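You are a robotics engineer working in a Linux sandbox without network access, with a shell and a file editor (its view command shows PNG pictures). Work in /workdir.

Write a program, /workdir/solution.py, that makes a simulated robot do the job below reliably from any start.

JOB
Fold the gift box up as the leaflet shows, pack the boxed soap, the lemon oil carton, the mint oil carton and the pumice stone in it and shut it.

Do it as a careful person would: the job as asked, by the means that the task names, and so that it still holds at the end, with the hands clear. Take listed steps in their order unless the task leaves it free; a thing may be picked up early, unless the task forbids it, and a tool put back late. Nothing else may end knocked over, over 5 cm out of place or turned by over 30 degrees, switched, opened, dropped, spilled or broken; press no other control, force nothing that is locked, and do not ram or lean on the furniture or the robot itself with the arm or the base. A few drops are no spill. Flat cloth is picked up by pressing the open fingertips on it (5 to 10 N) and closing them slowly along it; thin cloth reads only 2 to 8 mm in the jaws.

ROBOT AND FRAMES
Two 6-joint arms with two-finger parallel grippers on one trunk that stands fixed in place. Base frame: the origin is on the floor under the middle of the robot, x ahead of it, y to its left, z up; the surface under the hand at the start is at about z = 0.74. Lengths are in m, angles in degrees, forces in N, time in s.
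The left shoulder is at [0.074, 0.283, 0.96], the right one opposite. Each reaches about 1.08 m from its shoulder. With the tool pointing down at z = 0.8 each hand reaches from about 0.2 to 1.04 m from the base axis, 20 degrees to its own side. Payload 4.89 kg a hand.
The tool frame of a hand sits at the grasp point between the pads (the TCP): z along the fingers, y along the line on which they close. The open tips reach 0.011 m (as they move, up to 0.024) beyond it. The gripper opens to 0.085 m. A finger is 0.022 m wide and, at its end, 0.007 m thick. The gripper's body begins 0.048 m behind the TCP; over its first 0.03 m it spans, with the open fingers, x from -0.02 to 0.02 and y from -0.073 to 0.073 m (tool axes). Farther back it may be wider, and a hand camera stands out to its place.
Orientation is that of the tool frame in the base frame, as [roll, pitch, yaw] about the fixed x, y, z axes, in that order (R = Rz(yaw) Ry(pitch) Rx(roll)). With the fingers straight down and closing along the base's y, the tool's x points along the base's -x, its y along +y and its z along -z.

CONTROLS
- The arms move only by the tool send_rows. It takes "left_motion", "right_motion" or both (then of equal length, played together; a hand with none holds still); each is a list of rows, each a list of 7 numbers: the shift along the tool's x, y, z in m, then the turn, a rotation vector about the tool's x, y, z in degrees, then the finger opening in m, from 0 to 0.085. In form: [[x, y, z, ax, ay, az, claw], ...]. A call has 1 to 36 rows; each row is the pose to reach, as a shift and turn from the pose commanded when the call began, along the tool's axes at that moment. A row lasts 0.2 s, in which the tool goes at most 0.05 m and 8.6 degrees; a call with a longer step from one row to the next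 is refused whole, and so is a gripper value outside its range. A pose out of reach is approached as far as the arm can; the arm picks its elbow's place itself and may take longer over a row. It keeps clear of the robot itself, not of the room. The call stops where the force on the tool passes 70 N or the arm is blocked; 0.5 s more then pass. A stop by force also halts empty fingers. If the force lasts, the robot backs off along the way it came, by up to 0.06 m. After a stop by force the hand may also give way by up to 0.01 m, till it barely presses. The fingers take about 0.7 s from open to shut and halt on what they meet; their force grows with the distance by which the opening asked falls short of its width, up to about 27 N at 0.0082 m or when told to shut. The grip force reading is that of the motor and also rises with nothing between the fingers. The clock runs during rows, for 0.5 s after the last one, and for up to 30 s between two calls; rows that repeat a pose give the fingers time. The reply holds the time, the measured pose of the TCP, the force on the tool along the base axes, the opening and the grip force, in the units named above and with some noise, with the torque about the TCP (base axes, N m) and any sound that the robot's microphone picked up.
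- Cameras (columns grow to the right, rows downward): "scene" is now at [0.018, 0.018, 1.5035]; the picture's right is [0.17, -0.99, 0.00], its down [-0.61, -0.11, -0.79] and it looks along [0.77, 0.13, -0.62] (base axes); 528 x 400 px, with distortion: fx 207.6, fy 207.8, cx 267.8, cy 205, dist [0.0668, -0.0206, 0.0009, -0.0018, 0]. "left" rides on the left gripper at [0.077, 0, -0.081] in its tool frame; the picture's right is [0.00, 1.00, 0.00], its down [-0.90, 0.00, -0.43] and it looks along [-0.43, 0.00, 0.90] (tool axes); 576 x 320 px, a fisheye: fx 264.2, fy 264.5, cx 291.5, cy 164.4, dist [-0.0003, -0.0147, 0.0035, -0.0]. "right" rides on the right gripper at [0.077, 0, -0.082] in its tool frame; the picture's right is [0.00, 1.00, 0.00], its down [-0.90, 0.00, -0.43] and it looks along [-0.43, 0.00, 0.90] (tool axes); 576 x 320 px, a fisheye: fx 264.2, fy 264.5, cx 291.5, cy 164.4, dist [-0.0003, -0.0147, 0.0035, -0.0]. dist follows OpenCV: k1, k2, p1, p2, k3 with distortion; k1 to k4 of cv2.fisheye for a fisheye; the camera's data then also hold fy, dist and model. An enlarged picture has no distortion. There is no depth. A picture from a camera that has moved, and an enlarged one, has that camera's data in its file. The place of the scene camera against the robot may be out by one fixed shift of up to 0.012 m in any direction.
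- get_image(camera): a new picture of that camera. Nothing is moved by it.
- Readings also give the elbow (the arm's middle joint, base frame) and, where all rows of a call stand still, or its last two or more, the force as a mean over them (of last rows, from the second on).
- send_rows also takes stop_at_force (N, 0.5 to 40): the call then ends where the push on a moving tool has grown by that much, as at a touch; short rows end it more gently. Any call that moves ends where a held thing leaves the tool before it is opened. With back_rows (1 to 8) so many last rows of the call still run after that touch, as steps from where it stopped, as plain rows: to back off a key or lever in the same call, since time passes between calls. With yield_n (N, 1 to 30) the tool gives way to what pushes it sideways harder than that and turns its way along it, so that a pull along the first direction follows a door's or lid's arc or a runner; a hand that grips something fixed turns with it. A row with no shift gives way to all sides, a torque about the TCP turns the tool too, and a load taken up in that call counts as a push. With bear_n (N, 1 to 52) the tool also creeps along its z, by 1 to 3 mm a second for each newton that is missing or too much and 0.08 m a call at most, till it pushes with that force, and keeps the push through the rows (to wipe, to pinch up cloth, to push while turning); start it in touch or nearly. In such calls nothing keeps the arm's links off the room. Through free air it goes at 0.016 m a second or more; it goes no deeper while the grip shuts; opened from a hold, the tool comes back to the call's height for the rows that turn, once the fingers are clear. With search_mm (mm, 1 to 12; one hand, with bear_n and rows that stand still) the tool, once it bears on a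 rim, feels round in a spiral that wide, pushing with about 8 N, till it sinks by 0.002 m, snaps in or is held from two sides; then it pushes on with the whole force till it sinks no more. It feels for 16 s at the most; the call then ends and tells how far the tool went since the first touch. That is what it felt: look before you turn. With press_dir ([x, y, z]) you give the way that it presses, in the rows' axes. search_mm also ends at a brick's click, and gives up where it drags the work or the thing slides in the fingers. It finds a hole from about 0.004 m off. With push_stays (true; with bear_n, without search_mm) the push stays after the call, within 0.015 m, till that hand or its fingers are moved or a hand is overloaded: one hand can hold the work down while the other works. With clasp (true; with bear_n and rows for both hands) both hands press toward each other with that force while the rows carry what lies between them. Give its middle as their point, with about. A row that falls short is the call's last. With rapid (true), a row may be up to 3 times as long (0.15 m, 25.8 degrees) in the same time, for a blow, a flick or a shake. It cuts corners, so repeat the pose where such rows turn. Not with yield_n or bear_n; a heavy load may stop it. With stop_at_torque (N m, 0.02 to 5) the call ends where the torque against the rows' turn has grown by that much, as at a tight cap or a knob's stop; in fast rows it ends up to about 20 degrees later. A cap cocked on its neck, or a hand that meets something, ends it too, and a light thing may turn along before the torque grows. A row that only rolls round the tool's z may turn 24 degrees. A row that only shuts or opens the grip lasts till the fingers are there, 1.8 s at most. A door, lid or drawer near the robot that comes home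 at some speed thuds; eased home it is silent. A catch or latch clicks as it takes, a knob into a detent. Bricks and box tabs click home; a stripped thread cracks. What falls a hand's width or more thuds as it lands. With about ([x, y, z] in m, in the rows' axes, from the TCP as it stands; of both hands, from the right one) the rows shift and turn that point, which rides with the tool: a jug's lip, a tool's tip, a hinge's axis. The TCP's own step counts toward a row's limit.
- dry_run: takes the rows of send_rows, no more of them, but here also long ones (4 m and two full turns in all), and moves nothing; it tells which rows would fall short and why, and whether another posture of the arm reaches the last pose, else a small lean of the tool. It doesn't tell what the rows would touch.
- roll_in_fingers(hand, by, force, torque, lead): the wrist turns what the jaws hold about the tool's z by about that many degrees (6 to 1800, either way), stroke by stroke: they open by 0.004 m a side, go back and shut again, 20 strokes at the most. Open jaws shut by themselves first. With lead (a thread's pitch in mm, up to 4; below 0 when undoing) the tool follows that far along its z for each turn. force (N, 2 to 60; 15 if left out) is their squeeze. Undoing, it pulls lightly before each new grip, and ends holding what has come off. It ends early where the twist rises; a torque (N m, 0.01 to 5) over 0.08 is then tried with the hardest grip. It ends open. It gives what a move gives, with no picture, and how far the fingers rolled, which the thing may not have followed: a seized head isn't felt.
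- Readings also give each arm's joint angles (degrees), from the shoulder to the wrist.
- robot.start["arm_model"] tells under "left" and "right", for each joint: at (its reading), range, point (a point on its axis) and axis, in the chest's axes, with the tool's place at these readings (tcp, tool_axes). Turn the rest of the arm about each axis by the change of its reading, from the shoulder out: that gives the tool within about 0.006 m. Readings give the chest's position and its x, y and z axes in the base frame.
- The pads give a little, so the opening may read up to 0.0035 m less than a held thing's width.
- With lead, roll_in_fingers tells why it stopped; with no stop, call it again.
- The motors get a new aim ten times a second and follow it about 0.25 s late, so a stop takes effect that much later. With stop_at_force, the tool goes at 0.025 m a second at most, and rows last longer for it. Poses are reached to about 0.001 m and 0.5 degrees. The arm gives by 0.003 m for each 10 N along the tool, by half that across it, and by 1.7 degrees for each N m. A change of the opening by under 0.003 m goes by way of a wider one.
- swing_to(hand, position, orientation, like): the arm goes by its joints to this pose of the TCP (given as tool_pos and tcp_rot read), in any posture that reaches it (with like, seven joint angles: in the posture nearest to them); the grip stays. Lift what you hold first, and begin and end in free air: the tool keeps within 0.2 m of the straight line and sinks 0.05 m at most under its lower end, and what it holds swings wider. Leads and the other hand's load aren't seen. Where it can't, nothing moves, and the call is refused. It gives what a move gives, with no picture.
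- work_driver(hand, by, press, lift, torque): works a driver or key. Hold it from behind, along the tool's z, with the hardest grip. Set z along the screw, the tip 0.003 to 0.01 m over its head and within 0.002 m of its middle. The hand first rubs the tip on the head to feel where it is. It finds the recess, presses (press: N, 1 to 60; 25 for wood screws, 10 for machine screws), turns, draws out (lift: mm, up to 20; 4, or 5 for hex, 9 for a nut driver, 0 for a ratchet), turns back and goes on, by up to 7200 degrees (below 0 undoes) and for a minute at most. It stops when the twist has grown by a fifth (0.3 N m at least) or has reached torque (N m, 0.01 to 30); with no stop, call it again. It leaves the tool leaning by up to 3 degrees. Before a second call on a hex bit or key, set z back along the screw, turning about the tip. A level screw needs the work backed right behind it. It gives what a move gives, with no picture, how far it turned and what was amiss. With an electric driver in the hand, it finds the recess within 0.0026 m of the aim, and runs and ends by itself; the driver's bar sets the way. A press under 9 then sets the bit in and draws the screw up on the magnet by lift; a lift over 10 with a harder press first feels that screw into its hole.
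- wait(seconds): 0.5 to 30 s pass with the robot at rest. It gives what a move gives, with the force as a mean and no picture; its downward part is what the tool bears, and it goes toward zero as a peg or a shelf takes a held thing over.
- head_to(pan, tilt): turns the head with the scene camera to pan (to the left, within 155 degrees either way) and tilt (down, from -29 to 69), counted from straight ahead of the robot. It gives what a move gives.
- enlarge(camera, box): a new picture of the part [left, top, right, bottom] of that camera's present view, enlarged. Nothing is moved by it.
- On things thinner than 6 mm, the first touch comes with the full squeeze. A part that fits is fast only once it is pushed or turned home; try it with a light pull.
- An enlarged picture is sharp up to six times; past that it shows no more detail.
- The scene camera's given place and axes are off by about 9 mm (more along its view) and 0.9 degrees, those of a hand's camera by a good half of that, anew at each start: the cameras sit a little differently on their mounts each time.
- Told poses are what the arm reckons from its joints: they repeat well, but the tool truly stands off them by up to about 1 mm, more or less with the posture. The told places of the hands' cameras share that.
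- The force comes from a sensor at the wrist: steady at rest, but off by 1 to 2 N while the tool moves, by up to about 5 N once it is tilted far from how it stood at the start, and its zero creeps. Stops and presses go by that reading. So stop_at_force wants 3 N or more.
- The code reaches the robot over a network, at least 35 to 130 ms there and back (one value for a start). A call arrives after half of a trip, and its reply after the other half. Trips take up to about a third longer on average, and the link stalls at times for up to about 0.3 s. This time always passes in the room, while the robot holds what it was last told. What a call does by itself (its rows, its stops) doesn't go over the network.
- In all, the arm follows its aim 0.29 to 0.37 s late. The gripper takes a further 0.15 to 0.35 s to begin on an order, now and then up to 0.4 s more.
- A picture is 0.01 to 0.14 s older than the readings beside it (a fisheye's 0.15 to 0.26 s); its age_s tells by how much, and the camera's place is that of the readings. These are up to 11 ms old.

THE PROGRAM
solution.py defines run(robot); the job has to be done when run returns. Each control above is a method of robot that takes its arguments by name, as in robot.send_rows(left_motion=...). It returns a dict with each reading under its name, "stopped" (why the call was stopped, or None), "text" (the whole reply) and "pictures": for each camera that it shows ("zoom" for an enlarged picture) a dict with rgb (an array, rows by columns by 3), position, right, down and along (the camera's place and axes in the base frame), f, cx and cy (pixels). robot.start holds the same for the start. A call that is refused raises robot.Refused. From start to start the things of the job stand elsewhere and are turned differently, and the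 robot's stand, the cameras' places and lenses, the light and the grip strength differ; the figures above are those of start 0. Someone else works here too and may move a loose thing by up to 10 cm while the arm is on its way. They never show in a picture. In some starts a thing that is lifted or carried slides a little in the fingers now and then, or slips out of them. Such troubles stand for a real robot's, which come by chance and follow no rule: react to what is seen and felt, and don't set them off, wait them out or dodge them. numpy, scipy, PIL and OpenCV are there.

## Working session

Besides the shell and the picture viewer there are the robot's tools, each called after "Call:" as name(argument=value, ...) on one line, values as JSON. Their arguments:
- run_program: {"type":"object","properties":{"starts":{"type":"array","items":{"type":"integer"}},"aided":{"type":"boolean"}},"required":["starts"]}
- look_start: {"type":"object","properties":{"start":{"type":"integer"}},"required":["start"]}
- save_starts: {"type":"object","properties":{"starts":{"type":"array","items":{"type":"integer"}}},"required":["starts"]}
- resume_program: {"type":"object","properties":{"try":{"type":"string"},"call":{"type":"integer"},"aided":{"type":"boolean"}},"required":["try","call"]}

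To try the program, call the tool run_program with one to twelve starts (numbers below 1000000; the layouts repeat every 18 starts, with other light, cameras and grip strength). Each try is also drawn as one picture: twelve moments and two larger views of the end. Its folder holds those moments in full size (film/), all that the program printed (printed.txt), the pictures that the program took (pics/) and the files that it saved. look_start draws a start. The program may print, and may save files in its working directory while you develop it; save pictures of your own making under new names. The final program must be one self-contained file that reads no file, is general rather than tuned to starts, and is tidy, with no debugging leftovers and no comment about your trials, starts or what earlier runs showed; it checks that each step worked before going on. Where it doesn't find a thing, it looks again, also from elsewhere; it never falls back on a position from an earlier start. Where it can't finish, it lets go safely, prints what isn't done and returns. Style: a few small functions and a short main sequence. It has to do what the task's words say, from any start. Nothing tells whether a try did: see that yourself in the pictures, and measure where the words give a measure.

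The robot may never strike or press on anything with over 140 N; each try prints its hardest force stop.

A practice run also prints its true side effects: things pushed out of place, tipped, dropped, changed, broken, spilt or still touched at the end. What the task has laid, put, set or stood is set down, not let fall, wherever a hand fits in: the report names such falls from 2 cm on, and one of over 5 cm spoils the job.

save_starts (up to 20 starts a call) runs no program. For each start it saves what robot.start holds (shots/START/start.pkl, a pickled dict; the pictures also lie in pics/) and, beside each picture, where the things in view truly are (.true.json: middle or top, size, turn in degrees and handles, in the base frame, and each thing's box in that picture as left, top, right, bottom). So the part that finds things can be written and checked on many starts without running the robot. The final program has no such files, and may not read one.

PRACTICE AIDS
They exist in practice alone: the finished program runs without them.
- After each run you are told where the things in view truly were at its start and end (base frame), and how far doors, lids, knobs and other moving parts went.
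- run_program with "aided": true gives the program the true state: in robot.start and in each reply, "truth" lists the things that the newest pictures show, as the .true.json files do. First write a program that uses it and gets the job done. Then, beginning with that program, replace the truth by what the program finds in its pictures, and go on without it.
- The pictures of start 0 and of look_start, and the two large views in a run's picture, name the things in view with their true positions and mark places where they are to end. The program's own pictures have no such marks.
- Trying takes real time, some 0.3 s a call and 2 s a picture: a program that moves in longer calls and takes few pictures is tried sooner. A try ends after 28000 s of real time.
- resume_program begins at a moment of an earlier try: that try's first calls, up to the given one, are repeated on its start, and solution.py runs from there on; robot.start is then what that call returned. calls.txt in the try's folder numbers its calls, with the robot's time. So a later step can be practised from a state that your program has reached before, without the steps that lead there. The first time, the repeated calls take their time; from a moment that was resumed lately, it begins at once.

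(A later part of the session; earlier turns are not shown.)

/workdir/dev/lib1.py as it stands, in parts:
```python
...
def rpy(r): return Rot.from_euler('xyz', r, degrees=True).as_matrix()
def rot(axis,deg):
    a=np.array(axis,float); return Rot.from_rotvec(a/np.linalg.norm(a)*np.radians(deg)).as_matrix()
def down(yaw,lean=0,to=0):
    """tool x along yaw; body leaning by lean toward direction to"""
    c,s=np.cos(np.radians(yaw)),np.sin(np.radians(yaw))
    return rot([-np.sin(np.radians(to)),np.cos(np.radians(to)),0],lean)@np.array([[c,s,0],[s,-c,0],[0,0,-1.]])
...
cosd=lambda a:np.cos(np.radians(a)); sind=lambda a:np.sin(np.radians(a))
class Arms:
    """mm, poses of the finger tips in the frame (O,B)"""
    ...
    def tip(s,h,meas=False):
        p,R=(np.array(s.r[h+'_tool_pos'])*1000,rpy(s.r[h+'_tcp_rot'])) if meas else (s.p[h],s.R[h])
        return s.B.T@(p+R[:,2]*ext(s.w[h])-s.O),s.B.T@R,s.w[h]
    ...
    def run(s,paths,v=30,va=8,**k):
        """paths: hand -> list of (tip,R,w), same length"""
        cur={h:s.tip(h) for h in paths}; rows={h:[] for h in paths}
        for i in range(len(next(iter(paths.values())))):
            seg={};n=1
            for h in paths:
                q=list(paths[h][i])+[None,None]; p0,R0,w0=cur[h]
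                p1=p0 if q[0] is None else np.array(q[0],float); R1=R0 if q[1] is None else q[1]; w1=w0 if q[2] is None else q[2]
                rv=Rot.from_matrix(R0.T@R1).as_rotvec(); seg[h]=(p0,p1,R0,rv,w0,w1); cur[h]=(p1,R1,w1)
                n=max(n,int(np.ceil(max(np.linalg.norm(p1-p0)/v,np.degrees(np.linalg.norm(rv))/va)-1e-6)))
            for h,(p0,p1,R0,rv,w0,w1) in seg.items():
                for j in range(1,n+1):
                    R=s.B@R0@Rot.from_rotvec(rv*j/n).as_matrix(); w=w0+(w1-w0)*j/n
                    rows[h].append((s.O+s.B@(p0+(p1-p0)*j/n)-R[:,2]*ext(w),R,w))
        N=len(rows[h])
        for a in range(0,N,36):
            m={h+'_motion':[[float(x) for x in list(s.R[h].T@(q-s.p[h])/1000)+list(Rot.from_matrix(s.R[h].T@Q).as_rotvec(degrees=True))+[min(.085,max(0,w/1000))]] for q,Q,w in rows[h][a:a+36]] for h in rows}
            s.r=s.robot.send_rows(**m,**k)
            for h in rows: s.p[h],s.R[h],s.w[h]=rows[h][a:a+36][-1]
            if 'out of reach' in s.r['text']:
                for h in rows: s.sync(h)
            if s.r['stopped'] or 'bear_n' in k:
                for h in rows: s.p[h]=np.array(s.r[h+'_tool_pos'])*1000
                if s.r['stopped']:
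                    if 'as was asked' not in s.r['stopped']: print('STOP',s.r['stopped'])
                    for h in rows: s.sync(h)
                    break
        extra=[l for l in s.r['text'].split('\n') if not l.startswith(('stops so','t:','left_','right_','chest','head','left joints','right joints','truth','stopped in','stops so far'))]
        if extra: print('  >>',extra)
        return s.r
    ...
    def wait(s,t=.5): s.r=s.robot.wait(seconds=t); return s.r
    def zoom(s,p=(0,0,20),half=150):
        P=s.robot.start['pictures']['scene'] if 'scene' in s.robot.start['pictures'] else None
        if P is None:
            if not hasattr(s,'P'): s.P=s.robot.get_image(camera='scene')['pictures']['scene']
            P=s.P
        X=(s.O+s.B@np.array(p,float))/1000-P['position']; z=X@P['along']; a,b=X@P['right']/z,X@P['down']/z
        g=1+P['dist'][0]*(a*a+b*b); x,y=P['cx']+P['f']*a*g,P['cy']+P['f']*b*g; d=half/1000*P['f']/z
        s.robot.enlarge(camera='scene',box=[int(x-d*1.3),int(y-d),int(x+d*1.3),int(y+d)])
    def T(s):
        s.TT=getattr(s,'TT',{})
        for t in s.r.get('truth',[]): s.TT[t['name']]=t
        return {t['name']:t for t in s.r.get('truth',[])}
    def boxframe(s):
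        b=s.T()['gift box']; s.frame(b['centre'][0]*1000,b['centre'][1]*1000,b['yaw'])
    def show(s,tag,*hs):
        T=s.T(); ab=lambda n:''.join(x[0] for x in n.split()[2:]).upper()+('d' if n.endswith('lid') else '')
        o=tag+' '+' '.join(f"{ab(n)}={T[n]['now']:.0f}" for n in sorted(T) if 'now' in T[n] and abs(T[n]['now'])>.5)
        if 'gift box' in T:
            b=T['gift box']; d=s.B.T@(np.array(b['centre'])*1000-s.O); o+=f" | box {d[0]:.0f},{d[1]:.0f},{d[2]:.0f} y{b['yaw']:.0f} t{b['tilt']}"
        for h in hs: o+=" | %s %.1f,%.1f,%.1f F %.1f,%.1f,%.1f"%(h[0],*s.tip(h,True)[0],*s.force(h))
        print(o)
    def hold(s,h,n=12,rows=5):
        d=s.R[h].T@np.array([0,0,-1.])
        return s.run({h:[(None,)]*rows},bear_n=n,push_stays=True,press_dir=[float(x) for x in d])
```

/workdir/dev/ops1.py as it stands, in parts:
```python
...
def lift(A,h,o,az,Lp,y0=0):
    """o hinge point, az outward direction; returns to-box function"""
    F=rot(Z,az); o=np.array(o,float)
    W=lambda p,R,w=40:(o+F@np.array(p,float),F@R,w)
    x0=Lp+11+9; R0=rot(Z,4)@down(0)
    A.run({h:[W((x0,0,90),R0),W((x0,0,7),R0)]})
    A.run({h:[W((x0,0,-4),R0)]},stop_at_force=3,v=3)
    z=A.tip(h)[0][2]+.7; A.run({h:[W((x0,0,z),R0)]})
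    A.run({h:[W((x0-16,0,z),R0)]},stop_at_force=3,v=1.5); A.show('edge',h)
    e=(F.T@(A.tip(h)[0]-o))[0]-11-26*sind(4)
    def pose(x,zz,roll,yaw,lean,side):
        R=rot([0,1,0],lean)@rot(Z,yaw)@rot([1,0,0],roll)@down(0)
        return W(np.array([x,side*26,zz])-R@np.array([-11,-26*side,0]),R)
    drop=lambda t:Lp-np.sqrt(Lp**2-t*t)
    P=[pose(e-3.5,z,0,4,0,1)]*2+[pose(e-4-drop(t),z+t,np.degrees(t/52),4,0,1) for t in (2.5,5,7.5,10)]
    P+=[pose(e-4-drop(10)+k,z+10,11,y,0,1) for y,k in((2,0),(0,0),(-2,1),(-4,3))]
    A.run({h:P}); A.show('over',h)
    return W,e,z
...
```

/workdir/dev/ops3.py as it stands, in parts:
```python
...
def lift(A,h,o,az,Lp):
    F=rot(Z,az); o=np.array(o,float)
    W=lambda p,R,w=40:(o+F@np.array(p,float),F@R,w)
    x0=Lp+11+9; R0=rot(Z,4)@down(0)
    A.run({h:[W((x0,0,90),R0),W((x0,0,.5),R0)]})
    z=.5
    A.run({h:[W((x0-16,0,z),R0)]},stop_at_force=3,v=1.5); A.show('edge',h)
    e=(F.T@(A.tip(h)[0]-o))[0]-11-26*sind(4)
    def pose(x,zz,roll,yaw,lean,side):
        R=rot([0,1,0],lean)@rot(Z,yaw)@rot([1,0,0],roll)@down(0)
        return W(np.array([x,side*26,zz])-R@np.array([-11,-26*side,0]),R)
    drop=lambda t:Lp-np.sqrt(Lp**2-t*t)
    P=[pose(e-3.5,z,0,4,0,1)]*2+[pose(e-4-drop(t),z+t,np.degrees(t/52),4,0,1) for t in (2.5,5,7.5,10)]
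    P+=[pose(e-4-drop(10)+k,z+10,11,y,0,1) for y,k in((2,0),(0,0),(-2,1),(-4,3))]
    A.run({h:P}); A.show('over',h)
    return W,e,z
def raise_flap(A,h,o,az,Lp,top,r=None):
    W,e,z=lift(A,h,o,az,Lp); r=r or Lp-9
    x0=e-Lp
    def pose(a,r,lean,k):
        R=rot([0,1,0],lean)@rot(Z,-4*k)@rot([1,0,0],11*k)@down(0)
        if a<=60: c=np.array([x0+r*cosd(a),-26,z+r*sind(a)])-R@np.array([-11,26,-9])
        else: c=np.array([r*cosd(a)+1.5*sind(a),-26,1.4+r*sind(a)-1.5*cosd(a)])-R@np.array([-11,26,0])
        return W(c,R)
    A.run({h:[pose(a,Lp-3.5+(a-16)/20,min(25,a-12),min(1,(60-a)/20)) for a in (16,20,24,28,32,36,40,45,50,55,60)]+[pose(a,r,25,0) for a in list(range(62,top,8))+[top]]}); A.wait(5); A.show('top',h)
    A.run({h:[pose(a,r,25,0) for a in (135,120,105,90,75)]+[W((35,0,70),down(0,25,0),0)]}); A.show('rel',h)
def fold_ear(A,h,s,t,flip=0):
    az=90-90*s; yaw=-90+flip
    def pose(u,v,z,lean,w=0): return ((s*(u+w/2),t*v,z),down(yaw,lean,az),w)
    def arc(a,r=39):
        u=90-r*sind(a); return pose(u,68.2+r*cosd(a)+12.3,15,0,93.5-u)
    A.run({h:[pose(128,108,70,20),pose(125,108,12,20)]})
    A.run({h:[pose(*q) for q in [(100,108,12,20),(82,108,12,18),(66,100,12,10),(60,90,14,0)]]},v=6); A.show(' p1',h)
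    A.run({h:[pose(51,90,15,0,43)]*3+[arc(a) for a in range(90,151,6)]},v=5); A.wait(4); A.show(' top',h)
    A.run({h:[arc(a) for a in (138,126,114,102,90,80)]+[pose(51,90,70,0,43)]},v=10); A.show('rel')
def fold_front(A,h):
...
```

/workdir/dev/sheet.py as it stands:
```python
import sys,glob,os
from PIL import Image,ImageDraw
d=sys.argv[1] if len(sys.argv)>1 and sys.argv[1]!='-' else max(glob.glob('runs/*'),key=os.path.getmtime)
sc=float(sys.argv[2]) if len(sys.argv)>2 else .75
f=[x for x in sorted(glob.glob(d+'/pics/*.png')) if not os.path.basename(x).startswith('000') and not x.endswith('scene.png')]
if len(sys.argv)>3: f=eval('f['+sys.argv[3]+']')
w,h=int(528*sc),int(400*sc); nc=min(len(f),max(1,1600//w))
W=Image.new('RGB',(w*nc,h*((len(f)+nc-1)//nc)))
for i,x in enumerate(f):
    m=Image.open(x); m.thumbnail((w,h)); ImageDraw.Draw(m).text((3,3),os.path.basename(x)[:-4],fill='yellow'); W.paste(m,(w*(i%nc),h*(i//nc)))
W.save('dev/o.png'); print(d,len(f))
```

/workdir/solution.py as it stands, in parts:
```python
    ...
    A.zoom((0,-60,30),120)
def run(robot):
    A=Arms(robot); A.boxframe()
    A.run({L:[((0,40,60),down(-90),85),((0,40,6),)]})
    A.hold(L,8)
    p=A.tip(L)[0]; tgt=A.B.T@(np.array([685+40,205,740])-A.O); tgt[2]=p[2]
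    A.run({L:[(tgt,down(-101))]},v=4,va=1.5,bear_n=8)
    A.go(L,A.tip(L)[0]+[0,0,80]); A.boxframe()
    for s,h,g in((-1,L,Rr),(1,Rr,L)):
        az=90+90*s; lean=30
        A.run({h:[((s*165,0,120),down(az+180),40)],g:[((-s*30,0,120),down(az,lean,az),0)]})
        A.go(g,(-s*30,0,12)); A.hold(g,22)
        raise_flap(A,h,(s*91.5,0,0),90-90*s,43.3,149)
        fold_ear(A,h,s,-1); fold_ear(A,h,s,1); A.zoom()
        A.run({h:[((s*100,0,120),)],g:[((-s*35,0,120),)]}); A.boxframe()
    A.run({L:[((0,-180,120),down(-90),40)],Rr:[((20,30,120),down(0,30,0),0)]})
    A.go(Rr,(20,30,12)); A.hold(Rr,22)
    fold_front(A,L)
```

View /workdir/dev/o.png

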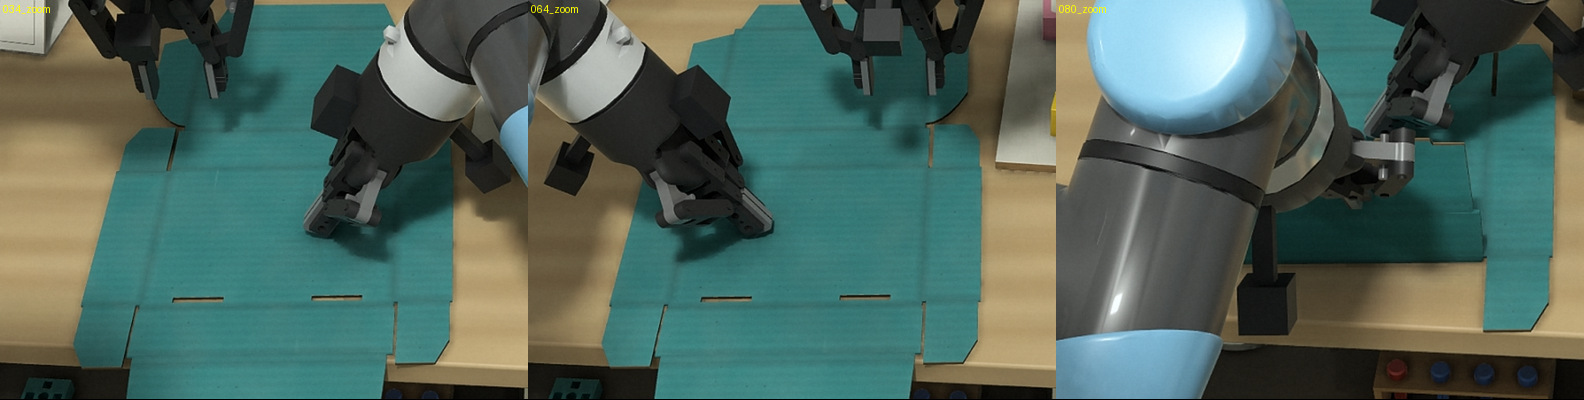

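```bash
cd /workdir; python3 - <<'E'
s=open('dev/lib1.py').read()
s=s.replace("""            if 'out of reach' in s.r['text']:""","""            for h in rows:
                if np.linalg.norm(s.r[h+'_ft_force'])<3.5:
                    e=np.array(s.r[h+'_tool_pos'])*1000-s.p[h]; s.p[h]=s.p[h]+e*(.9 if np.linalg.norm(e)>1.5 else .3)
                    s.R[h]=s.R[h]@Rot.from_rotvec(.4*Rot.from_matrix(s.R[h].T@rpy(s.r[h+'_tcp_rot'])).as_rotvec()).as_matrix()
            if 'out of reach' in s.r['text']:""")
open('dev/lib1.py','w').write(s)
s=open('dev/ops3.py').read()
s=s.replace("""    A.run({h:[W((x0,0,90),R0),W((x0,0,.5),R0)]})
    z=.5
""","""    A.run({h:[W((x0,0,90),R0),W((x0,0,7),R0)]})
    A.run({h:[W((x0,0,-3),R0)]},stop_at_force=3,v=3)
    z=A.tip(h)[0][2]+.7; A.run({h:[W((x0,0,z),R0)]})
""")
open('dev/ops3.py','w').write(s)
s=open('solution.py').read(); open('dev/m1.py','w').write(s[s.index('def run(robot)'):])
E
cat dev/lib1.py dev/ops3.py dev/m1.py > solution.py
```

```text
(no output)
```

Call:
run_program(starts=[13], aided=true)

```text
start 13: the program ran to its end; ended at 176 s after 64 calls; force stops 0; side effects: bath box is still touched; bath box inner is still touched; picture: runs/025_start13/film.png
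truly, at the start (base frame, m): gift box middle [0.739, 0.205, 0.741], turned -79.0 degrees; boxed soap middle [0.951, -0.003, 0.762], turned -88.0 degrees; gift box inside top [0.74, 0.205, 0.743], turned -79.0 degrees; lemon oil carton middle [0.837, 0.001, 0.764], turned -8.0 degrees; mint oil carton middle [0.833, -0.094, 0.764], turned 3.0 degrees; pumice stone middle [0.948, -0.113, 0.76], turned -12.0 degrees; gift box inner wall middle [0.599, 0.178, 0.741], turned to -0.0 degrees (shut 90.0, open 0.0); gift box wall top middle [0.623, 0.183, 0.741], turned to -0.0 degrees (shut 90.0, open 0.0); gift box left front ear middle [0.624, 0.298, 0.741], turned to -0.0 degrees (shut 90.0, open 0.0); goods board middle [0.89, -0.051, 0.744], turned -92.0 degrees; gift box front wall middle [0.647, 0.187, 0.741], turned to -0.0 degrees (shut 90.0, open 0.0); gift box right front ear middle [0.666, 0.076, 0.741], turned to -0.0 degrees (shut 90.0, open 0.0); gift box right side middle [0.76, 0.094, 0.741], turned to 0.0 degrees (shut 90.0, open 0.0); gift box left side middle [0.717, 0.316, 0.741], turned to 0.0 degrees (shut 90.0, open 0.0); gift box right back ear middle [0.851, 0.111, 0.741], turned to 0.0 degrees (shut 90.0, open 0.0)
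truly, at the end (base frame, m): gift box middle [0.653, 0.233, 0.741], turned -74.0 degrees; boxed soap middle [0.949, -0.005, 0.762], turned -87.0 degrees; gift box inside top [0.655, 0.233, 0.743], turned -74.0 degrees; mint oil carton middle [0.833, -0.099, 0.764], turned 4.0 degrees; gift box inner wall middle [0.592, 0.216, 0.812], turned to 5.0 degrees (shut 90.0, open 0.0); gift box wall top middle [0.587, 0.214, 0.788], turned to 6.8 degrees (shut 90.0, open 0.0); gift box front wall middle [0.585, 0.214, 0.763], turned to 92.7 degrees (shut 90.0, open 0.0); gift box right side middle [0.68, 0.137, 0.762], turned to 68.2 degrees (shut 90.0, open 0.0); gift box back wall middle [0.743, 0.258, 0.741], turned to 0.2 degrees (shut 90.0, open 0.0); gift box right back ear middle [0.758, 0.175, 0.767], turned to 42.9 degrees (shut 90.0, open 0.0); gift box right front ear middle [0.61, 0.144, 0.771], turned to 96.1 degrees (shut 90.0, open 0.0); gift box left front ear middle [0.57, 0.287, 0.771], turned to 96.3 degrees (shut 90.0, open 0.0); gift box left back ear middle [0.71, 0.332, 0.769], turned to 56.5 degrees (shut 90.0, open 0.0); gift box left side middle [0.626, 0.329, 0.762], turned to 68.8 degrees (shut 90.0, open 0.0); gift box lid middle [0.828, 0.282, 0.742], turned to -0.1 degrees (shut 90.0, open 0.0); gift box right lid wing middle [0.858, 0.183, 0.742], turned to 0.1 degrees (shut 90.0, open 0.0)
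truly, parts that move: gift box inner wall turns from 90 (shut) to 0 (open) degrees: -0 at the start, -0.3 to 10.2 on the way, 5 at the end; gift box wall top turns from 90 (shut) to 0 (open) degrees: -0 at the start, -0.6 to 11.6 on the way, 6.8 at the end; gift box left front ear turns from 90 (shut) to 0 (open) degrees: -0 at the start, -17.4 to 104.5 on the way, 96.3 at the end; gift box front wall turns from 90 (shut) to 0 (open) degrees: -0 at the start, -0.1 to 92.7 on the way, 92.7 at the end; gift box right front ear turns from 90 (shut) to 0 (open) degrees: -0 at the start, -12.8 to 104.9 on the way, 96.1 at the end; gift box right side turns from 90 (shut) to 0 (open) degrees: 0 at the start, 0 to 140.5 on the way, 68.2 at the end; gift box left side turns from 90 (shut) to 0 (open) degrees: 0 at the start, 0 to 142.2 on the way, 68.8 at the end; gift box right back ear turns from 90 (shut) to 0 (open) degrees: 0 at the start, -12.8 to 77.1 on the way, 42.9 at the end
 F -0.7,-0.6,-0.8
STOP stopped in row 17 (left hand): the held thing left the tool; the commanded pose is now the measured one
 top LBE=-5 LFE=104 LS=92 | box 3,14,1 y-95 t0 | l -85.9,-49.8,15.1 F -4.5,-3.8,2.7
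rel LBE=-5 LFE=60 LS=83 | box 3,13,1 y-95 t0
 p1 LBE=96 LS=92 RBE=1 | box 5,4,1 y-92 t0 | l -59.8,91.2,14.7 F -0.7,3.0,0.4
 top LBE=103 LS=88 RBE=1 | box 5,-12,1 y-74 t0 | l -82.9,48.2,16.1 F -1.0,6.2,0.2
rel LBE=57 LS=83 RBE=1 | box 5,-11,1 y-74 t0
edge LBE=57 LFE=60 LS=83 RBE=1 | box 0,0,1 y-74 t0 | r 147.1,-0.1,0.6 F 1.0,-0.8,-1.3
over LBE=57 LFE=60 LS=83 RBE=1 RS=12 | box -1,1,1 y-74 t0 | r 144.9,0.1,5.2 F 10.6,-0.5,-1.4
top LBE=57 LFE=60 LS=83 RBE=-13 RFE=-13 RS=140 | box -2,2,1 y-74 t0 | r 74.1,0.5,19.5 F 7.1,-1.8,4.3
rel LBE=57 LFE=60 LS=83 RBE=-1 RFE=-1 RS=82 | box -2,2,1 y-74 t0 | r 126.1,0.4,70.2 F 2.7,-0.4,-1.7
 p1 LBE=57 LFE=60 LS=83 RBE=-1 RFE=74 RS=87 | box -2,2,1 y-74 t0 | r 60.4,-90.0,13.9 F 0.3,-1.9,-0.4
 top LBE=57 LFE=60 LS=83 RFE=105 RS=92 | box -4,14,1 y-64 t0 | r 84.6,-48.3,15.1 F 6.7,-8.9,1.5
rel LBE=57 LFE=60 LS=83 RFE=60 RS=82 | box -4,13,1 y-64 t0
  >> ['right hand out of reach, approached as far as the arm can: row 13 (row 13: joint 3 at its end (1 is at the shoulder); short by 0.006 m and 5.0 degrees)']
 p1 LBE=57 LFE=60 LS=83 RBE=62 RFE=60 RS=92 | box -10,4,1 y-64 t0 | r 71.7,98.4,14.0 F 18.0,12.3,-1.9
 top LBE=56 LFE=59 LS=83 RBE=77 RFE=60 RS=89 | box -41,-26,1 y-79 t0 | r 74.9,45.1,14.8 F 0.6,7.6,-2.2
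  >> ['right hand out of reach, approached as far as the arm can: row 10 (row 10: joint 3 at its end (1 is at the shoulder); short by 0.01 m and 0.0 degrees)']
rel LBE=56 LFE=59 LS=83 RBE=43 RFE=60 RS=82 | box -43,-21,1 y-74 t0
edge LBE=56 LFE=59 LS=83 RBE=43 RFE=60 RS=82 WT=-1 | box 0,1,1 y-74 t0 | l -0.0,-174.6,-1.8 F 0.0,0.5,-0.3
over FW=3 IW=1 LBE=56 LFE=59 LS=83 RBE=43 RFE=60 RS=82 WT=2 | box -0,2,1 y-74 t0 | l -0.8,-171.8,1.4 F -1.4,-5.9,0.1
40 FW=29 IW=10 LBE=56 LFE=62 LS=76 RBE=43 RFE=62 RS=76 WT=12 | box -0,3,1 y-74 t0 | l -0.6,-139.6,37.5 F -0.6,-2.6,-0.3
55 FW=46 IW=7 LBE=56 LFE=69 LS=69 RBE=43 RFE=68 RS=69 WT=9 | box -0,3,1 y-74 t0 | l 0.2,-122.1,49.3 F -0.2,-3.1,0.2
70 FW=68 IW=5 LBE=56 LFE=80 LS=69 RBE=43 RFE=80 RS=68 WT=7 | box -0,3,1 y-74 t0 | l -0.1,-101.0,59.9 F 0.5,-1.4,-1.8
85 FW=85 IW=5 LBE=56 LFE=88 LS=69 RBE=43 RFE=87 RS=68 WT=6 | box -0,3,1 y-74 t0 | l 0.1,-81.2,64.4 F -0.7,-1.7,-1.1
92 FW=93 IW=5 LBE=56 LFE=96 LS=69 RBE=43 RFE=96 RS=68 WT=7 | box -0,3,1 y-74 t0 | l 0.4,-71.5,65.0 F -0.7,-2.6,-1.4
```

```bash
cd /workdir; d=$(ls -d runs/* | tail -1); python3 dev/sheet.py $d 1
```

```text
runs/025_start13 3
```

View /workdir/dev/o.png

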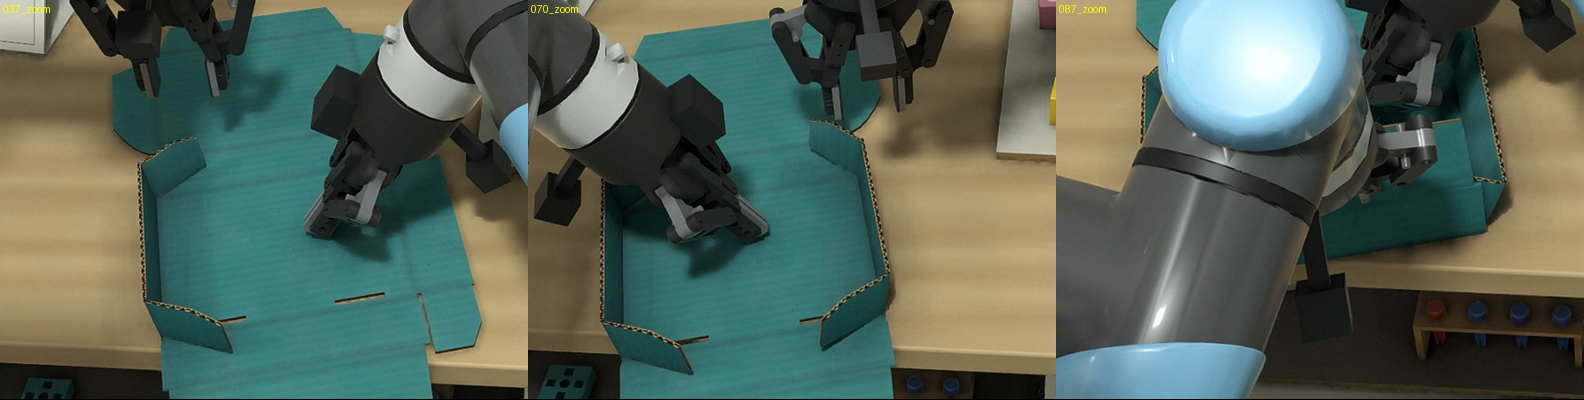

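```bash
cd /workdir; python3 - <<'E'
s=open('dev/lib1.py').read()
s=s.replace("""    def hold(s,h,n=12,rows=5):""","""    def press(s,h,d,n,rows):
        d=s.R[h].T@s.B@np.array(d,float)
        return s.run({h:[(None,)]*rows},bear_n=n,press_dir=[float(x) for x in d])
    def hold(s,h,n=12,rows=5):""")
open('dev/lib1.py','w').write(s)
s=open('dev/ops3.py').read()
s=s.replace("""+[top]]}); A.wait(5); A.show('top',h)""","""+[top]]}); A.press(h,rot(Z,az)@[-sind(top),0,cosd(top)],N,25); A.show('top',h)""").replace("top,r=None","top,N=11,r=None")
s=s.replace("""return pose(u,68.2+r*cosd(a)+12.3,15,0,93.5-u)""","""return pose(u,68.2+r*cosd(a)+12.3,15,0,np.interp(a,[110,135],[104,96])-u)""").replace("pose(51,90,15,0,43)","pose(51,90,15,0,53)").replace("pose(51,90,70,0,43)","pose(51,90,70,0,53)")
s=s.replace("(82,108,12,18),(66,100,12,10),(60,90,14,0)","(82,108,12,20),(66,100,12,12),(60,90,14,0)")
open('dev/ops3.py','w').write(s)
s=open('dev/m1.py').read().replace('685+40,205','660+40,200').replace('43.3,149','43.3,143'); open('dev/m1.py','w').write(s)
E
cat dev/lib1.py dev/ops3.py dev/m1.py > solution.py
```

```text
(no output)
```

Call:
run_program(starts=[13], aided=true)

```text
start 13: the program ran to its end; ended at 177 s after 64 calls; force stops 0; side effects: bath box is still touched; bath box inner is still touched; picture: runs/026_start13/film.png
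truly, at the start (base frame, m): gift box middle [0.739, 0.205, 0.741], turned -79.0 degrees; boxed soap middle [0.951, -0.003, 0.762], turned -88.0 degrees; gift box inside top [0.74, 0.205, 0.743], turned -79.0 degrees; lemon oil carton middle [0.837, 0.001, 0.764], turned -8.0 degrees; mint oil carton middle [0.833, -0.094, 0.764], turned 3.0 degrees; pumice stone middle [0.948, -0.113, 0.76], turned -12.0 degrees; gift box inner wall middle [0.599, 0.178, 0.741], turned to -0.0 degrees (shut 90.0, open 0.0); gift box wall top middle [0.623, 0.183, 0.741], turned to -0.0 degrees (shut 90.0, open 0.0); gift box left front ear middle [0.624, 0.298, 0.741], turned to -0.0 degrees (shut 90.0, open 0.0); goods board middle [0.89, -0.051, 0.744], turned -92.0 degrees; gift box front wall middle [0.647, 0.187, 0.741], turned to -0.0 degrees (shut 90.0, open 0.0); gift box right front ear middle [0.666, 0.076, 0.741], turned to -0.0 degrees (shut 90.0, open 0.0); gift box right side middle [0.76, 0.094, 0.741], turned to 0.0 degrees (shut 90.0, open 0.0); gift box left side middle [0.717, 0.316, 0.741], turned to 0.0 degrees (shut 90.0, open 0.0); gift box right back ear middle [0.851, 0.111, 0.741], turned to 0.0 degrees (shut 90.0, open 0.0)
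truly, at the end (base frame, m): gift box middle [0.676, 0.2, 0.741], turned -86.0 degrees; boxed soap middle [0.951, -0.003, 0.762], turned -88.0 degrees; gift box inside top [0.678, 0.201, 0.743], turned -86.0 degrees; mint oil carton middle [0.833, -0.094, 0.764], turned 3.0 degrees; gift box inner wall middle [0.612, 0.196, 0.812], turned to 5.6 degrees (shut 90.0, open 0.0); gift box wall top middle [0.606, 0.195, 0.788], turned to 8.3 degrees (shut 90.0, open 0.0); gift box right back ear middle [0.75, 0.135, 0.766], turned to 87.2 degrees (shut 90.0, open 0.0); gift box front wall middle [0.605, 0.195, 0.763], turned to 91.3 degrees (shut 90.0, open 0.0); gift box right side middle [0.683, 0.106, 0.763], turned to 82.4 degrees (shut 90.0, open 0.0); gift box back wall middle [0.769, 0.207, 0.741], turned to 0.2 degrees (shut 90.0, open 0.0); gift box right front ear middle [0.616, 0.128, 0.766], turned to 97.0 degrees (shut 90.0, open 0.0); gift box left front ear middle [0.607, 0.263, 0.766], turned to 97.6 degrees (shut 90.0, open 0.0); gift box left back ear middle [0.741, 0.275, 0.766], turned to 85.7 degrees (shut 90.0, open 0.0); gift box left side middle [0.669, 0.294, 0.763], turned to 82.9 degrees (shut 90.0, open 0.0); gift box lid middle [0.857, 0.214, 0.742], turned to -0.1 degrees (shut 90.0, open 0.0); gift box right lid wing middle [0.867, 0.111, 0.742], turned to 0.0 degrees (shut 90.0, open 0.0)
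truly, parts that move: gift box inner wall turns from 90 (shut) to 0 (open) degrees: -0 at the start, -0 to 9.7 on the way, 5.6 at the end; gift box wall top turns from 90 (shut) to 0 (open) degrees: -0 at the start, -0 to 10.9 on the way, 8.3 at the end; gift box left front ear turns from 90 (shut) to 0 (open) degrees: -0 at the start, -24.1 to 146.5 on the way, 97.6 at the end; gift box front wall turns from 90 (shut) to 0 (open) degrees: -0 at the start, -0 to 91.3 on the way, 91.3 at the end; gift box right front ear turns from 90 (shut) to 0 (open) degrees: -0 at the start, -22.4 to 147.6 on the way, 97 at the end; gift box right side turns from 90 (shut) to 0 (open) degrees: 0 at the start, 0 to 144.3 on the way, 82.4 at the end; gift box left side turns from 90 (shut) to 0 (open) degrees: 0 at the start, 0 to 144.9 on the way, 82.9 at the end; gift box right back ear turns from 90 (shut) to 0 (open) degrees: 0 at the start, -22.4 to 149.7 on the way, 87.2 at the end
edge  | box -1,0,1 y-86 t0 | l -148.1,-0.5,0.4 F -1.1,-0.6,0.7
over LS=12 | box 0,1,1 y-86 t0 | l -145.6,1.3,5.2 F -12.2,0.8,-1.0
top LBE=-24 LFE=-24 LS=145 | box 0,1,1 y-86 t0 | l -73.5,0.8,17.6 F -8.8,-1.6,6.8
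rel LBE=-8 LFE=-8 LS=84 | box 0,1,1 y-86 t0 | l -124.4,-0.1,65.9 F -0.4,0.6,-0.5
 p1 LBE=-8 LFE=75 LS=88 | box 0,1,1 y-86 t0 | l -59.6,-89.6,14.2 F -0.3,-0.8,0.7
 top LBE=-8 LFE=146 LS=86 | box 0,1,1 y-86 t0 | l -83.2,-46.1,14.7 F -0.4,0.0,-0.5
rel LBE=-8 LFE=85 LS=84 | box -1,1,1 y-86 t0
 p1 LBE=79 LS=89 | box -1,1,1 y-86 t0 | l -60.4,89.9,13.4 F -0.2,1.8,-0.1
 top LBE=148 LFE=85 LS=87 | box -1,1,1 y-86 t0 | l -83.3,46.7,14.2 F 0.0,0.5,0.3
rel LBE=86 LFE=85 LS=84 | box -1,1,1 y-86 t0
edge LBE=86 LFE=85 LS=84 | box 0,0,1 y-86 t0 | r 147.6,0.4,1.1 F 0.9,-1.6,-1.3
over LBE=86 LFE=85 LS=84 RS=10 | box -1,1,1 y-86 t0 | r 145.4,0.7,4.9 F 10.0,-0.8,0.9
top LBE=86 LFE=85 LS=84 RBE=-22 RFE=-22 RS=144 | box -1,1,1 y-86 t0 | r 73.1,1.2,17.0 F 9.2,-3.1,6.6
rel LBE=86 LFE=85 LS=84 RBE=-7 RFE=-7 RS=83 | box -1,1,1 y-86 t0 | r 124.9,-1.2,65.6 F 1.7,0.3,-0.2
 p1 LBE=86 LFE=85 LS=84 RBE=-7 RFE=74 RS=88 | box -1,1,1 y-86 t0 | r 59.6,-90.1,13.8 F -0.0,-2.1,-0.3
 top LBE=86 LFE=85 LS=84 RBE=-7 RFE=148 RS=84 | box -1,1,1 y-86 t0 | r 83.4,-46.7,15.0 F -0.3,-0.8,-0.3
rel LBE=86 LFE=85 LS=84 RBE=-7 RFE=86 RS=83 | box -1,1,1 y-86 t0
 p1 LBE=86 LFE=85 LS=84 RBE=77 RFE=86 RS=88 | box -1,1,1 y-86 t0 | r 59.5,90.7,14.1 F 1.4,-0.3,-1.0
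 top LBE=86 LFE=85 LS=84 RBE=150 RFE=86 RS=84 | box -1,1,1 y-86 t0 | r 82.8,46.6,15.0 F 0.3,-0.2,-0.9
rel LBE=86 LFE=85 LS=84 RBE=87 RFE=86 RS=83 | box -1,1,1 y-86 t0
edge LBE=86 LFE=85 LS=84 RBE=87 RFE=86 RS=83 | box 0,1,1 y-86 t0 | l -0.1,-174.1,-1.7 F -0.1,-0.1,0.0
over FW=3 IW=1 LBE=86 LFE=85 LS=84 RBE=87 RFE=86 RS=83 WT=2 | box 0,2,1 y-86 t0 | l -0.1,-172.2,0.5 F -1.8,-9.4,0.5
40 FW=30 IW=10 LBE=86 LFE=85 LS=84 RBE=87 RFE=86 RS=83 WT=11 | box 0,3,1 y-86 t0 | l 0.3,-138.2,37.0 F -1.4,-2.2,-0.8
55 FW=48 IW=6 LBE=86 LFE=85 LS=84 RBE=87 RFE=86 RS=83 WT=7 | box 0,3,1 y-86 t0 | l 0.8,-120.7,49.1 F 0.9,-2.3,-0.8
70 FW=67 IW=5 LBE=86 LFE=86 LS=84 RBE=87 RFE=86 RS=83 WT=6 | box 0,3,1 y-86 t0 | l -0.1,-101.7,58.9 F -0.2,-1.5,-1.3
85 FW=85 IW=5 LBE=86 LFE=89 LS=83 RBE=87 RFE=89 RS=83 WT=6 | box 0,3,1 y-86 t0 | l 0.2,-81.4,63.3 F -1.1,-1.5,-1.1
92 FW=91 IW=6 LBE=86 LFE=98 LS=83 RBE=87 RFE=97 RS=82 WT=8 | box 0,3,1 y-86 t0 | l 0.3,-72.6,64.0 F -0.9,-3.6,-1.1
```

```bash
cd /workdir; d=$(ls -d runs/* | tail -1); head -8 $d/printed.txt; python3 dev/sheet.py $d 1
```

```text
edge  | box -1,0,1 y-86 t0 | l -148.1,-0.5,0.4 F -1.1,-0.6,0.7
over LS=12 | box 0,1,1 y-86 t0 | l -145.6,1.3,5.2 F -12.2,0.8,-1.0
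top LBE=-24 LFE=-24 LS=145 | box 0,1,1 y-86 t0 | l -73.5,0.8,17.6 F -8.8,-1.6,6.8
rel LBE=-8 LFE=-8 LS=84 | box 0,1,1 y-86 t0 | l -124.4,-0.1,65.9 F -0.4,0.6,-0.5
 p1 LBE=-8 LFE=75 LS=88 | box 0,1,1 y-86 t0 | l -59.6,-89.6,14.2 F -0.3,-0.8,0.7
 top LBE=-8 LFE=146 LS=86 | box 0,1,1 y-86 t0 | l -83.2,-46.1,14.7 F -0.4,0.0,-0.5
rel LBE=-8 LFE=85 LS=84 | box -1,1,1 y-86 t0
 p1 LBE=79 LS=89 | box -1,1,1 y-86 t0 | l -60.4,89.9,13.4 F -0.2,1.8,-0.1
runs/026_start13 3
```

View /workdir/dev/o.png

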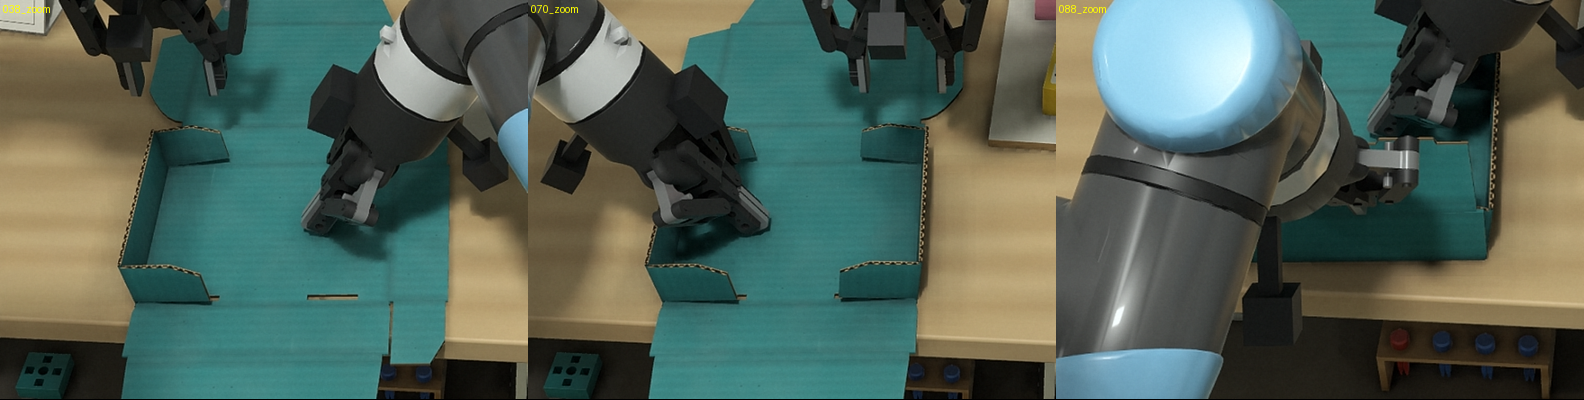

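```bash
cd /workdir
cat dev/lib1.py > solution.py; cat >> solution.py <<'E'
def run(robot):
    A=Arms(robot); A.boxframe(); A.w[L]=40; A.w[Rr]=0; A.show('s',L,Rr)
    def corner(v,z,lean=30,w=40):
        R=down(-90,lean,-90)
        return (np.array([0,v,z])-R@np.array([-11,0,0]),R,w)
    for th in (25,35,45,55,65,75,85,95,105):
        A.run({L:[corner(-71.6+2+38*sind(th),44+38*cosd(th)+2,30-th/4)]},v=4); A.show(str(th),L)
        if th in (45,75,105): A.zoom((0,-50,30),110)
E
```

```text
(no output)
```

Call:
resume_program(try="026_start13", call=64, aided=true)

```text
start 13: the program ran to its end; ended at 189 s after 13 calls; force stops 0; side effects: bath box is still touched; bath box inner is still touched; picture: runs/027_start13/film.png
truly, at the start (base frame, m): gift box middle [0.739, 0.205, 0.741], turned -79.0 degrees; boxed soap middle [0.951, -0.003, 0.762], turned -88.0 degrees; gift box inside top [0.74, 0.205, 0.743], turned -79.0 degrees; lemon oil carton middle [0.837, 0.001, 0.764], turned -8.0 degrees; mint oil carton middle [0.833, -0.094, 0.764], turned 3.0 degrees; pumice stone middle [0.948, -0.113, 0.76], turned -12.0 degrees; gift box inner wall middle [0.599, 0.178, 0.741], turned to -0.0 degrees (shut 90.0, open 0.0); gift box wall top middle [0.623, 0.183, 0.741], turned to -0.0 degrees (shut 90.0, open 0.0); gift box left front ear middle [0.624, 0.298, 0.741], turned to -0.0 degrees (shut 90.0, open 0.0); goods board middle [0.89, -0.051, 0.744], turned -92.0 degrees; gift box front wall middle [0.647, 0.187, 0.741], turned to -0.0 degrees (shut 90.0, open 0.0); gift box right front ear middle [0.666, 0.076, 0.741], turned to -0.0 degrees (shut 90.0, open 0.0); gift box right side middle [0.76, 0.094, 0.741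], turned to 0.0 degrees (shut 90.0, open 0.0); gift box left side middle [0.717, 0.316, 0.741], turned to 0.0 degrees (shut 90.0, open 0.0); gift box right back ear middle [0.851, 0.111, 0.741], turned to 0.0 degrees (shut 90.0, open 0.0)
truly, at the end (base frame, m): gift box middle [0.676, 0.2, 0.741], turned -86.0 degrees; boxed soap middle [0.951, -0.003, 0.762], turned -88.0 degrees; gift box inside top [0.678, 0.2, 0.743], turned -86.0 degrees; mint oil carton middle [0.833, -0.094, 0.764], turned 3.0 degrees; gift box inner wall middle [0.63, 0.197, 0.773], turned to 19.4 degrees (shut 90.0, open 0.0); gift box wall top middle [0.609, 0.196, 0.784], turned to 98.5 degrees (shut 90.0, open 0.0); gift box front wall middle [0.605, 0.195, 0.763], turned to 90.7 degrees (shut 90.0, open 0.0); gift box right back ear middle [0.75, 0.139, 0.762], turned to 87.2 degrees (shut 90.0, open 0.0); gift box right side middle [0.683, 0.11, 0.763], turned to 91.2 degrees (shut 90.0, open 0.0); gift box back wall middle [0.769, 0.207, 0.741], turned to 0.2 degrees (shut 90.0, open 0.0); gift box right front ear middle [0.614, 0.132, 0.762], turned to 93.9 degrees (shut 90.0, open 0.0); gift box left front ear middle [0.605, 0.26, 0.763], turned to 93.6 degrees (shut 90.0, open 0.0); gift box left back ear middle [0.741, 0.272, 0.762], turned to 85.7 degrees (shut 90.0, open 0.0); gift box left side middle [0.669, 0.291, 0.763], turned to 90.8 degrees (shut 90.0, open 0.0); gift box lid middle [0.857, 0.213, 0.742], turned to -0.1 degrees (shut 90.0, open 0.0); gift box right lid wing middle [0.867, 0.111, 0.742], turned to 0.0 degrees (shut 90.0, open 0.0)
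truly, parts that move: gift box inner wall turns from 90 (shut) to 0 (open) degrees: -0 at the start, -0 to 21.2 on the way, 19.4 at the end; gift box wall top turns from 90 (shut) to 0 (open) degrees: -0 at the start, -0 to 98.5 on the way, 98.5 at the end; gift box left front ear turns from 90 (shut) to 0 (open) degrees: -0 at the start, -24.1 to 146.5 on the way, 93.6 at the end; gift box front wall turns from 90 (shut) to 0 (open) degrees: -0 at the start, -0 to 92.8 on the way, 90.7 at the end; gift box right front ear turns from 90 (shut) to 0 (open) degrees: -0 at the start, -22.4 to 147.6 on the way, 93.9 at the end; gift box right side turns from 90 (shut) to 0 (open) degrees: 0 at the start, 0 to 144.3 on the way, 91.2 at the end; gift box left side turns from 90 (shut) to 0 (open) degrees: 0 at the start, 0 to 144.9 on the way, 90.8 at the end; gift box right back ear turns from 90 (shut) to 0 (open) degrees: 0 at the start, -22.4 to 149.7 on the way, 87.2 at the end
s FW=91 IW=6 LBE=86 LFE=98 LS=83 RBE=87 RFE=97 RS=82 WT=8 | box 0,0,1 y-86 t0 | l 0.0,-75.4,63.8 F -1.2,-3.3,-1.3 | r 19.2,29.9,7.9 F 2.4,0.9,22.6
25 FW=93 IW=11 LBE=86 LFE=111 LS=83 RBE=87 RFE=108 RS=82 WT=14 | box 0,0,1 y-86 t0 | l -0.6,-63.6,76.6 F -0.3,-3.7,-0.8
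35 FW=93 IW=12 LBE=86 LFE=113 LS=82 RBE=87 RFE=111 RS=82 WT=22 | box 0,0,1 y-86 t0 | l -0.5,-57.5,74.3 F -1.0,-3.9,1.2
45 FW=93 IW=13 LBE=86 LFE=114 LS=82 RBE=87 RFE=111 RS=82 WT=30 | box 0,0,1 y-86 t0 | l -0.4,-52.5,71.2 F -1.1,-4.5,1.3
55 FW=93 IW=13 LBE=86 LFE=114 LS=82 RBE=87 RFE=111 RS=82 WT=40 | box 0,0,1 y-86 t0 | l -0.3,-47.9,67.0 F -0.1,-3.1,2.7
65 FW=93 IW=13 LBE=86 LFE=112 LS=82 RBE=87 RFE=110 RS=82 WT=49 | box 0,0,1 y-86 t0 | l -0.1,-44.1,61.6 F -1.1,-2.6,2.3
75 FW=92 IW=13 LBE=86 LFE=108 LS=82 RBE=87 RFE=107 RS=82 WT=58 | box 0,0,1 y-86 t0 | l -0.3,-41.9,56.9 F -0.4,-0.7,3.4
85 FW=92 IW=18 LBE=86 LFE=104 LS=83 RBE=87 RFE=104 RS=83 WT=61 | box 0,0,1 y-86 t0 | l 0.0,-41.1,52.2 F -0.8,0.2,13.3
95 FW=92 IW=21 LBE=86 LFE=104 LS=83 RBE=87 RFE=105 RS=83 WT=62 | box 0,0,1 y-86 t0 | l 0.6,-41.0,50.3 F -0.8,-0.9,22.3
105 FW=91 IW=19 LBE=86 LFE=94 LS=91 RBE=87 RFE=94 RS=91 WT=98 | box 0,0,1 y-86 t0 | l 0.1,-41.7,39.0 F -0.2,1.5,10.8
```

```bash
cd /workdir; cat >> dev/ops3.py <<'E'
def roll(A,h):
    def pose(v,z,lean,w,edge=0,u=0):
        """inner finger's tip edge (0 pad side, 7 back side) at v,z"""
        R=down(0,lean,-90); y=rot([1,0,0],lean)@np.array([0,1.,0])
        return (np.array([u,v,z])-y*(w/2+edge),R,w)
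    A.run({h:[((0,-150,45),down(-90,30,-90),40),pose(-150,45,30,40,7)]}); A.show('back',h)
    A.run({h:[pose(-71.6-80*cosd(a)-1.5,1.4+80*sind(a),30,40,7) for a in (35,45,55,65,75,85,92)]},v=8); A.show('up',h)
    for th in (15,30,45,60,70,80):
        c=np.interp(th,[45,80],[2,-2])
        A.run({h:[pose(-71.6+c+39*sind(th)-1.4*cosd(th),44.4+39*cosd(th)+1.4*sind(th),np.interp(th,[15,80],[30,10]),40,7)]},v=4); A.show(str(th),h)
    for th in (90,100,110,120,135,150,165,175,180):
        v=-73.6+np.interp(th,[100,180],[0,8.6])+np.interp(th,[90,180],[32,36])*sind(th)-1.4*cosd(th); z=44.4+np.interp(th,[90,180],[32,36])*cosd(th)+1.4*sind(th)
        A.run({h:[pose(v,z,np.interp(th,[80,120],[10,0]),v+np.interp(th,[110,135],[80,73]))]+[(None,)]*2},v=4); A.show(str(th)+' w %.1f f %.1f'%(A.r[h+'_width']*1000,A.r[h+'_finger_force']),h)
        if th in (120,180): A.zoom((0,-50,30),110)
    A.run({h:[(None,None,0)]*6}); A.show('shut w %.1f'%(A.r[h+'_width']*1000),h)
    A.run({h:[(None,None,30)]*5+[((0,-68,90),None,30)]}); A.show('rel',h); A.zoom((0,-50,30),110)
E
cat dev/lib1.py dev/ops3.py > solution.py; cat >> solution.py <<'E'
def run(robot):
    A=Arms(robot); A.boxframe(); A.w[L]=40; A.w[Rr]=0; A.show('s',L,Rr)
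    A.run({L:[((0,-105,62),),((0,-135,50),)]})
    roll(A,L)
E
```

```text
(no output)
```

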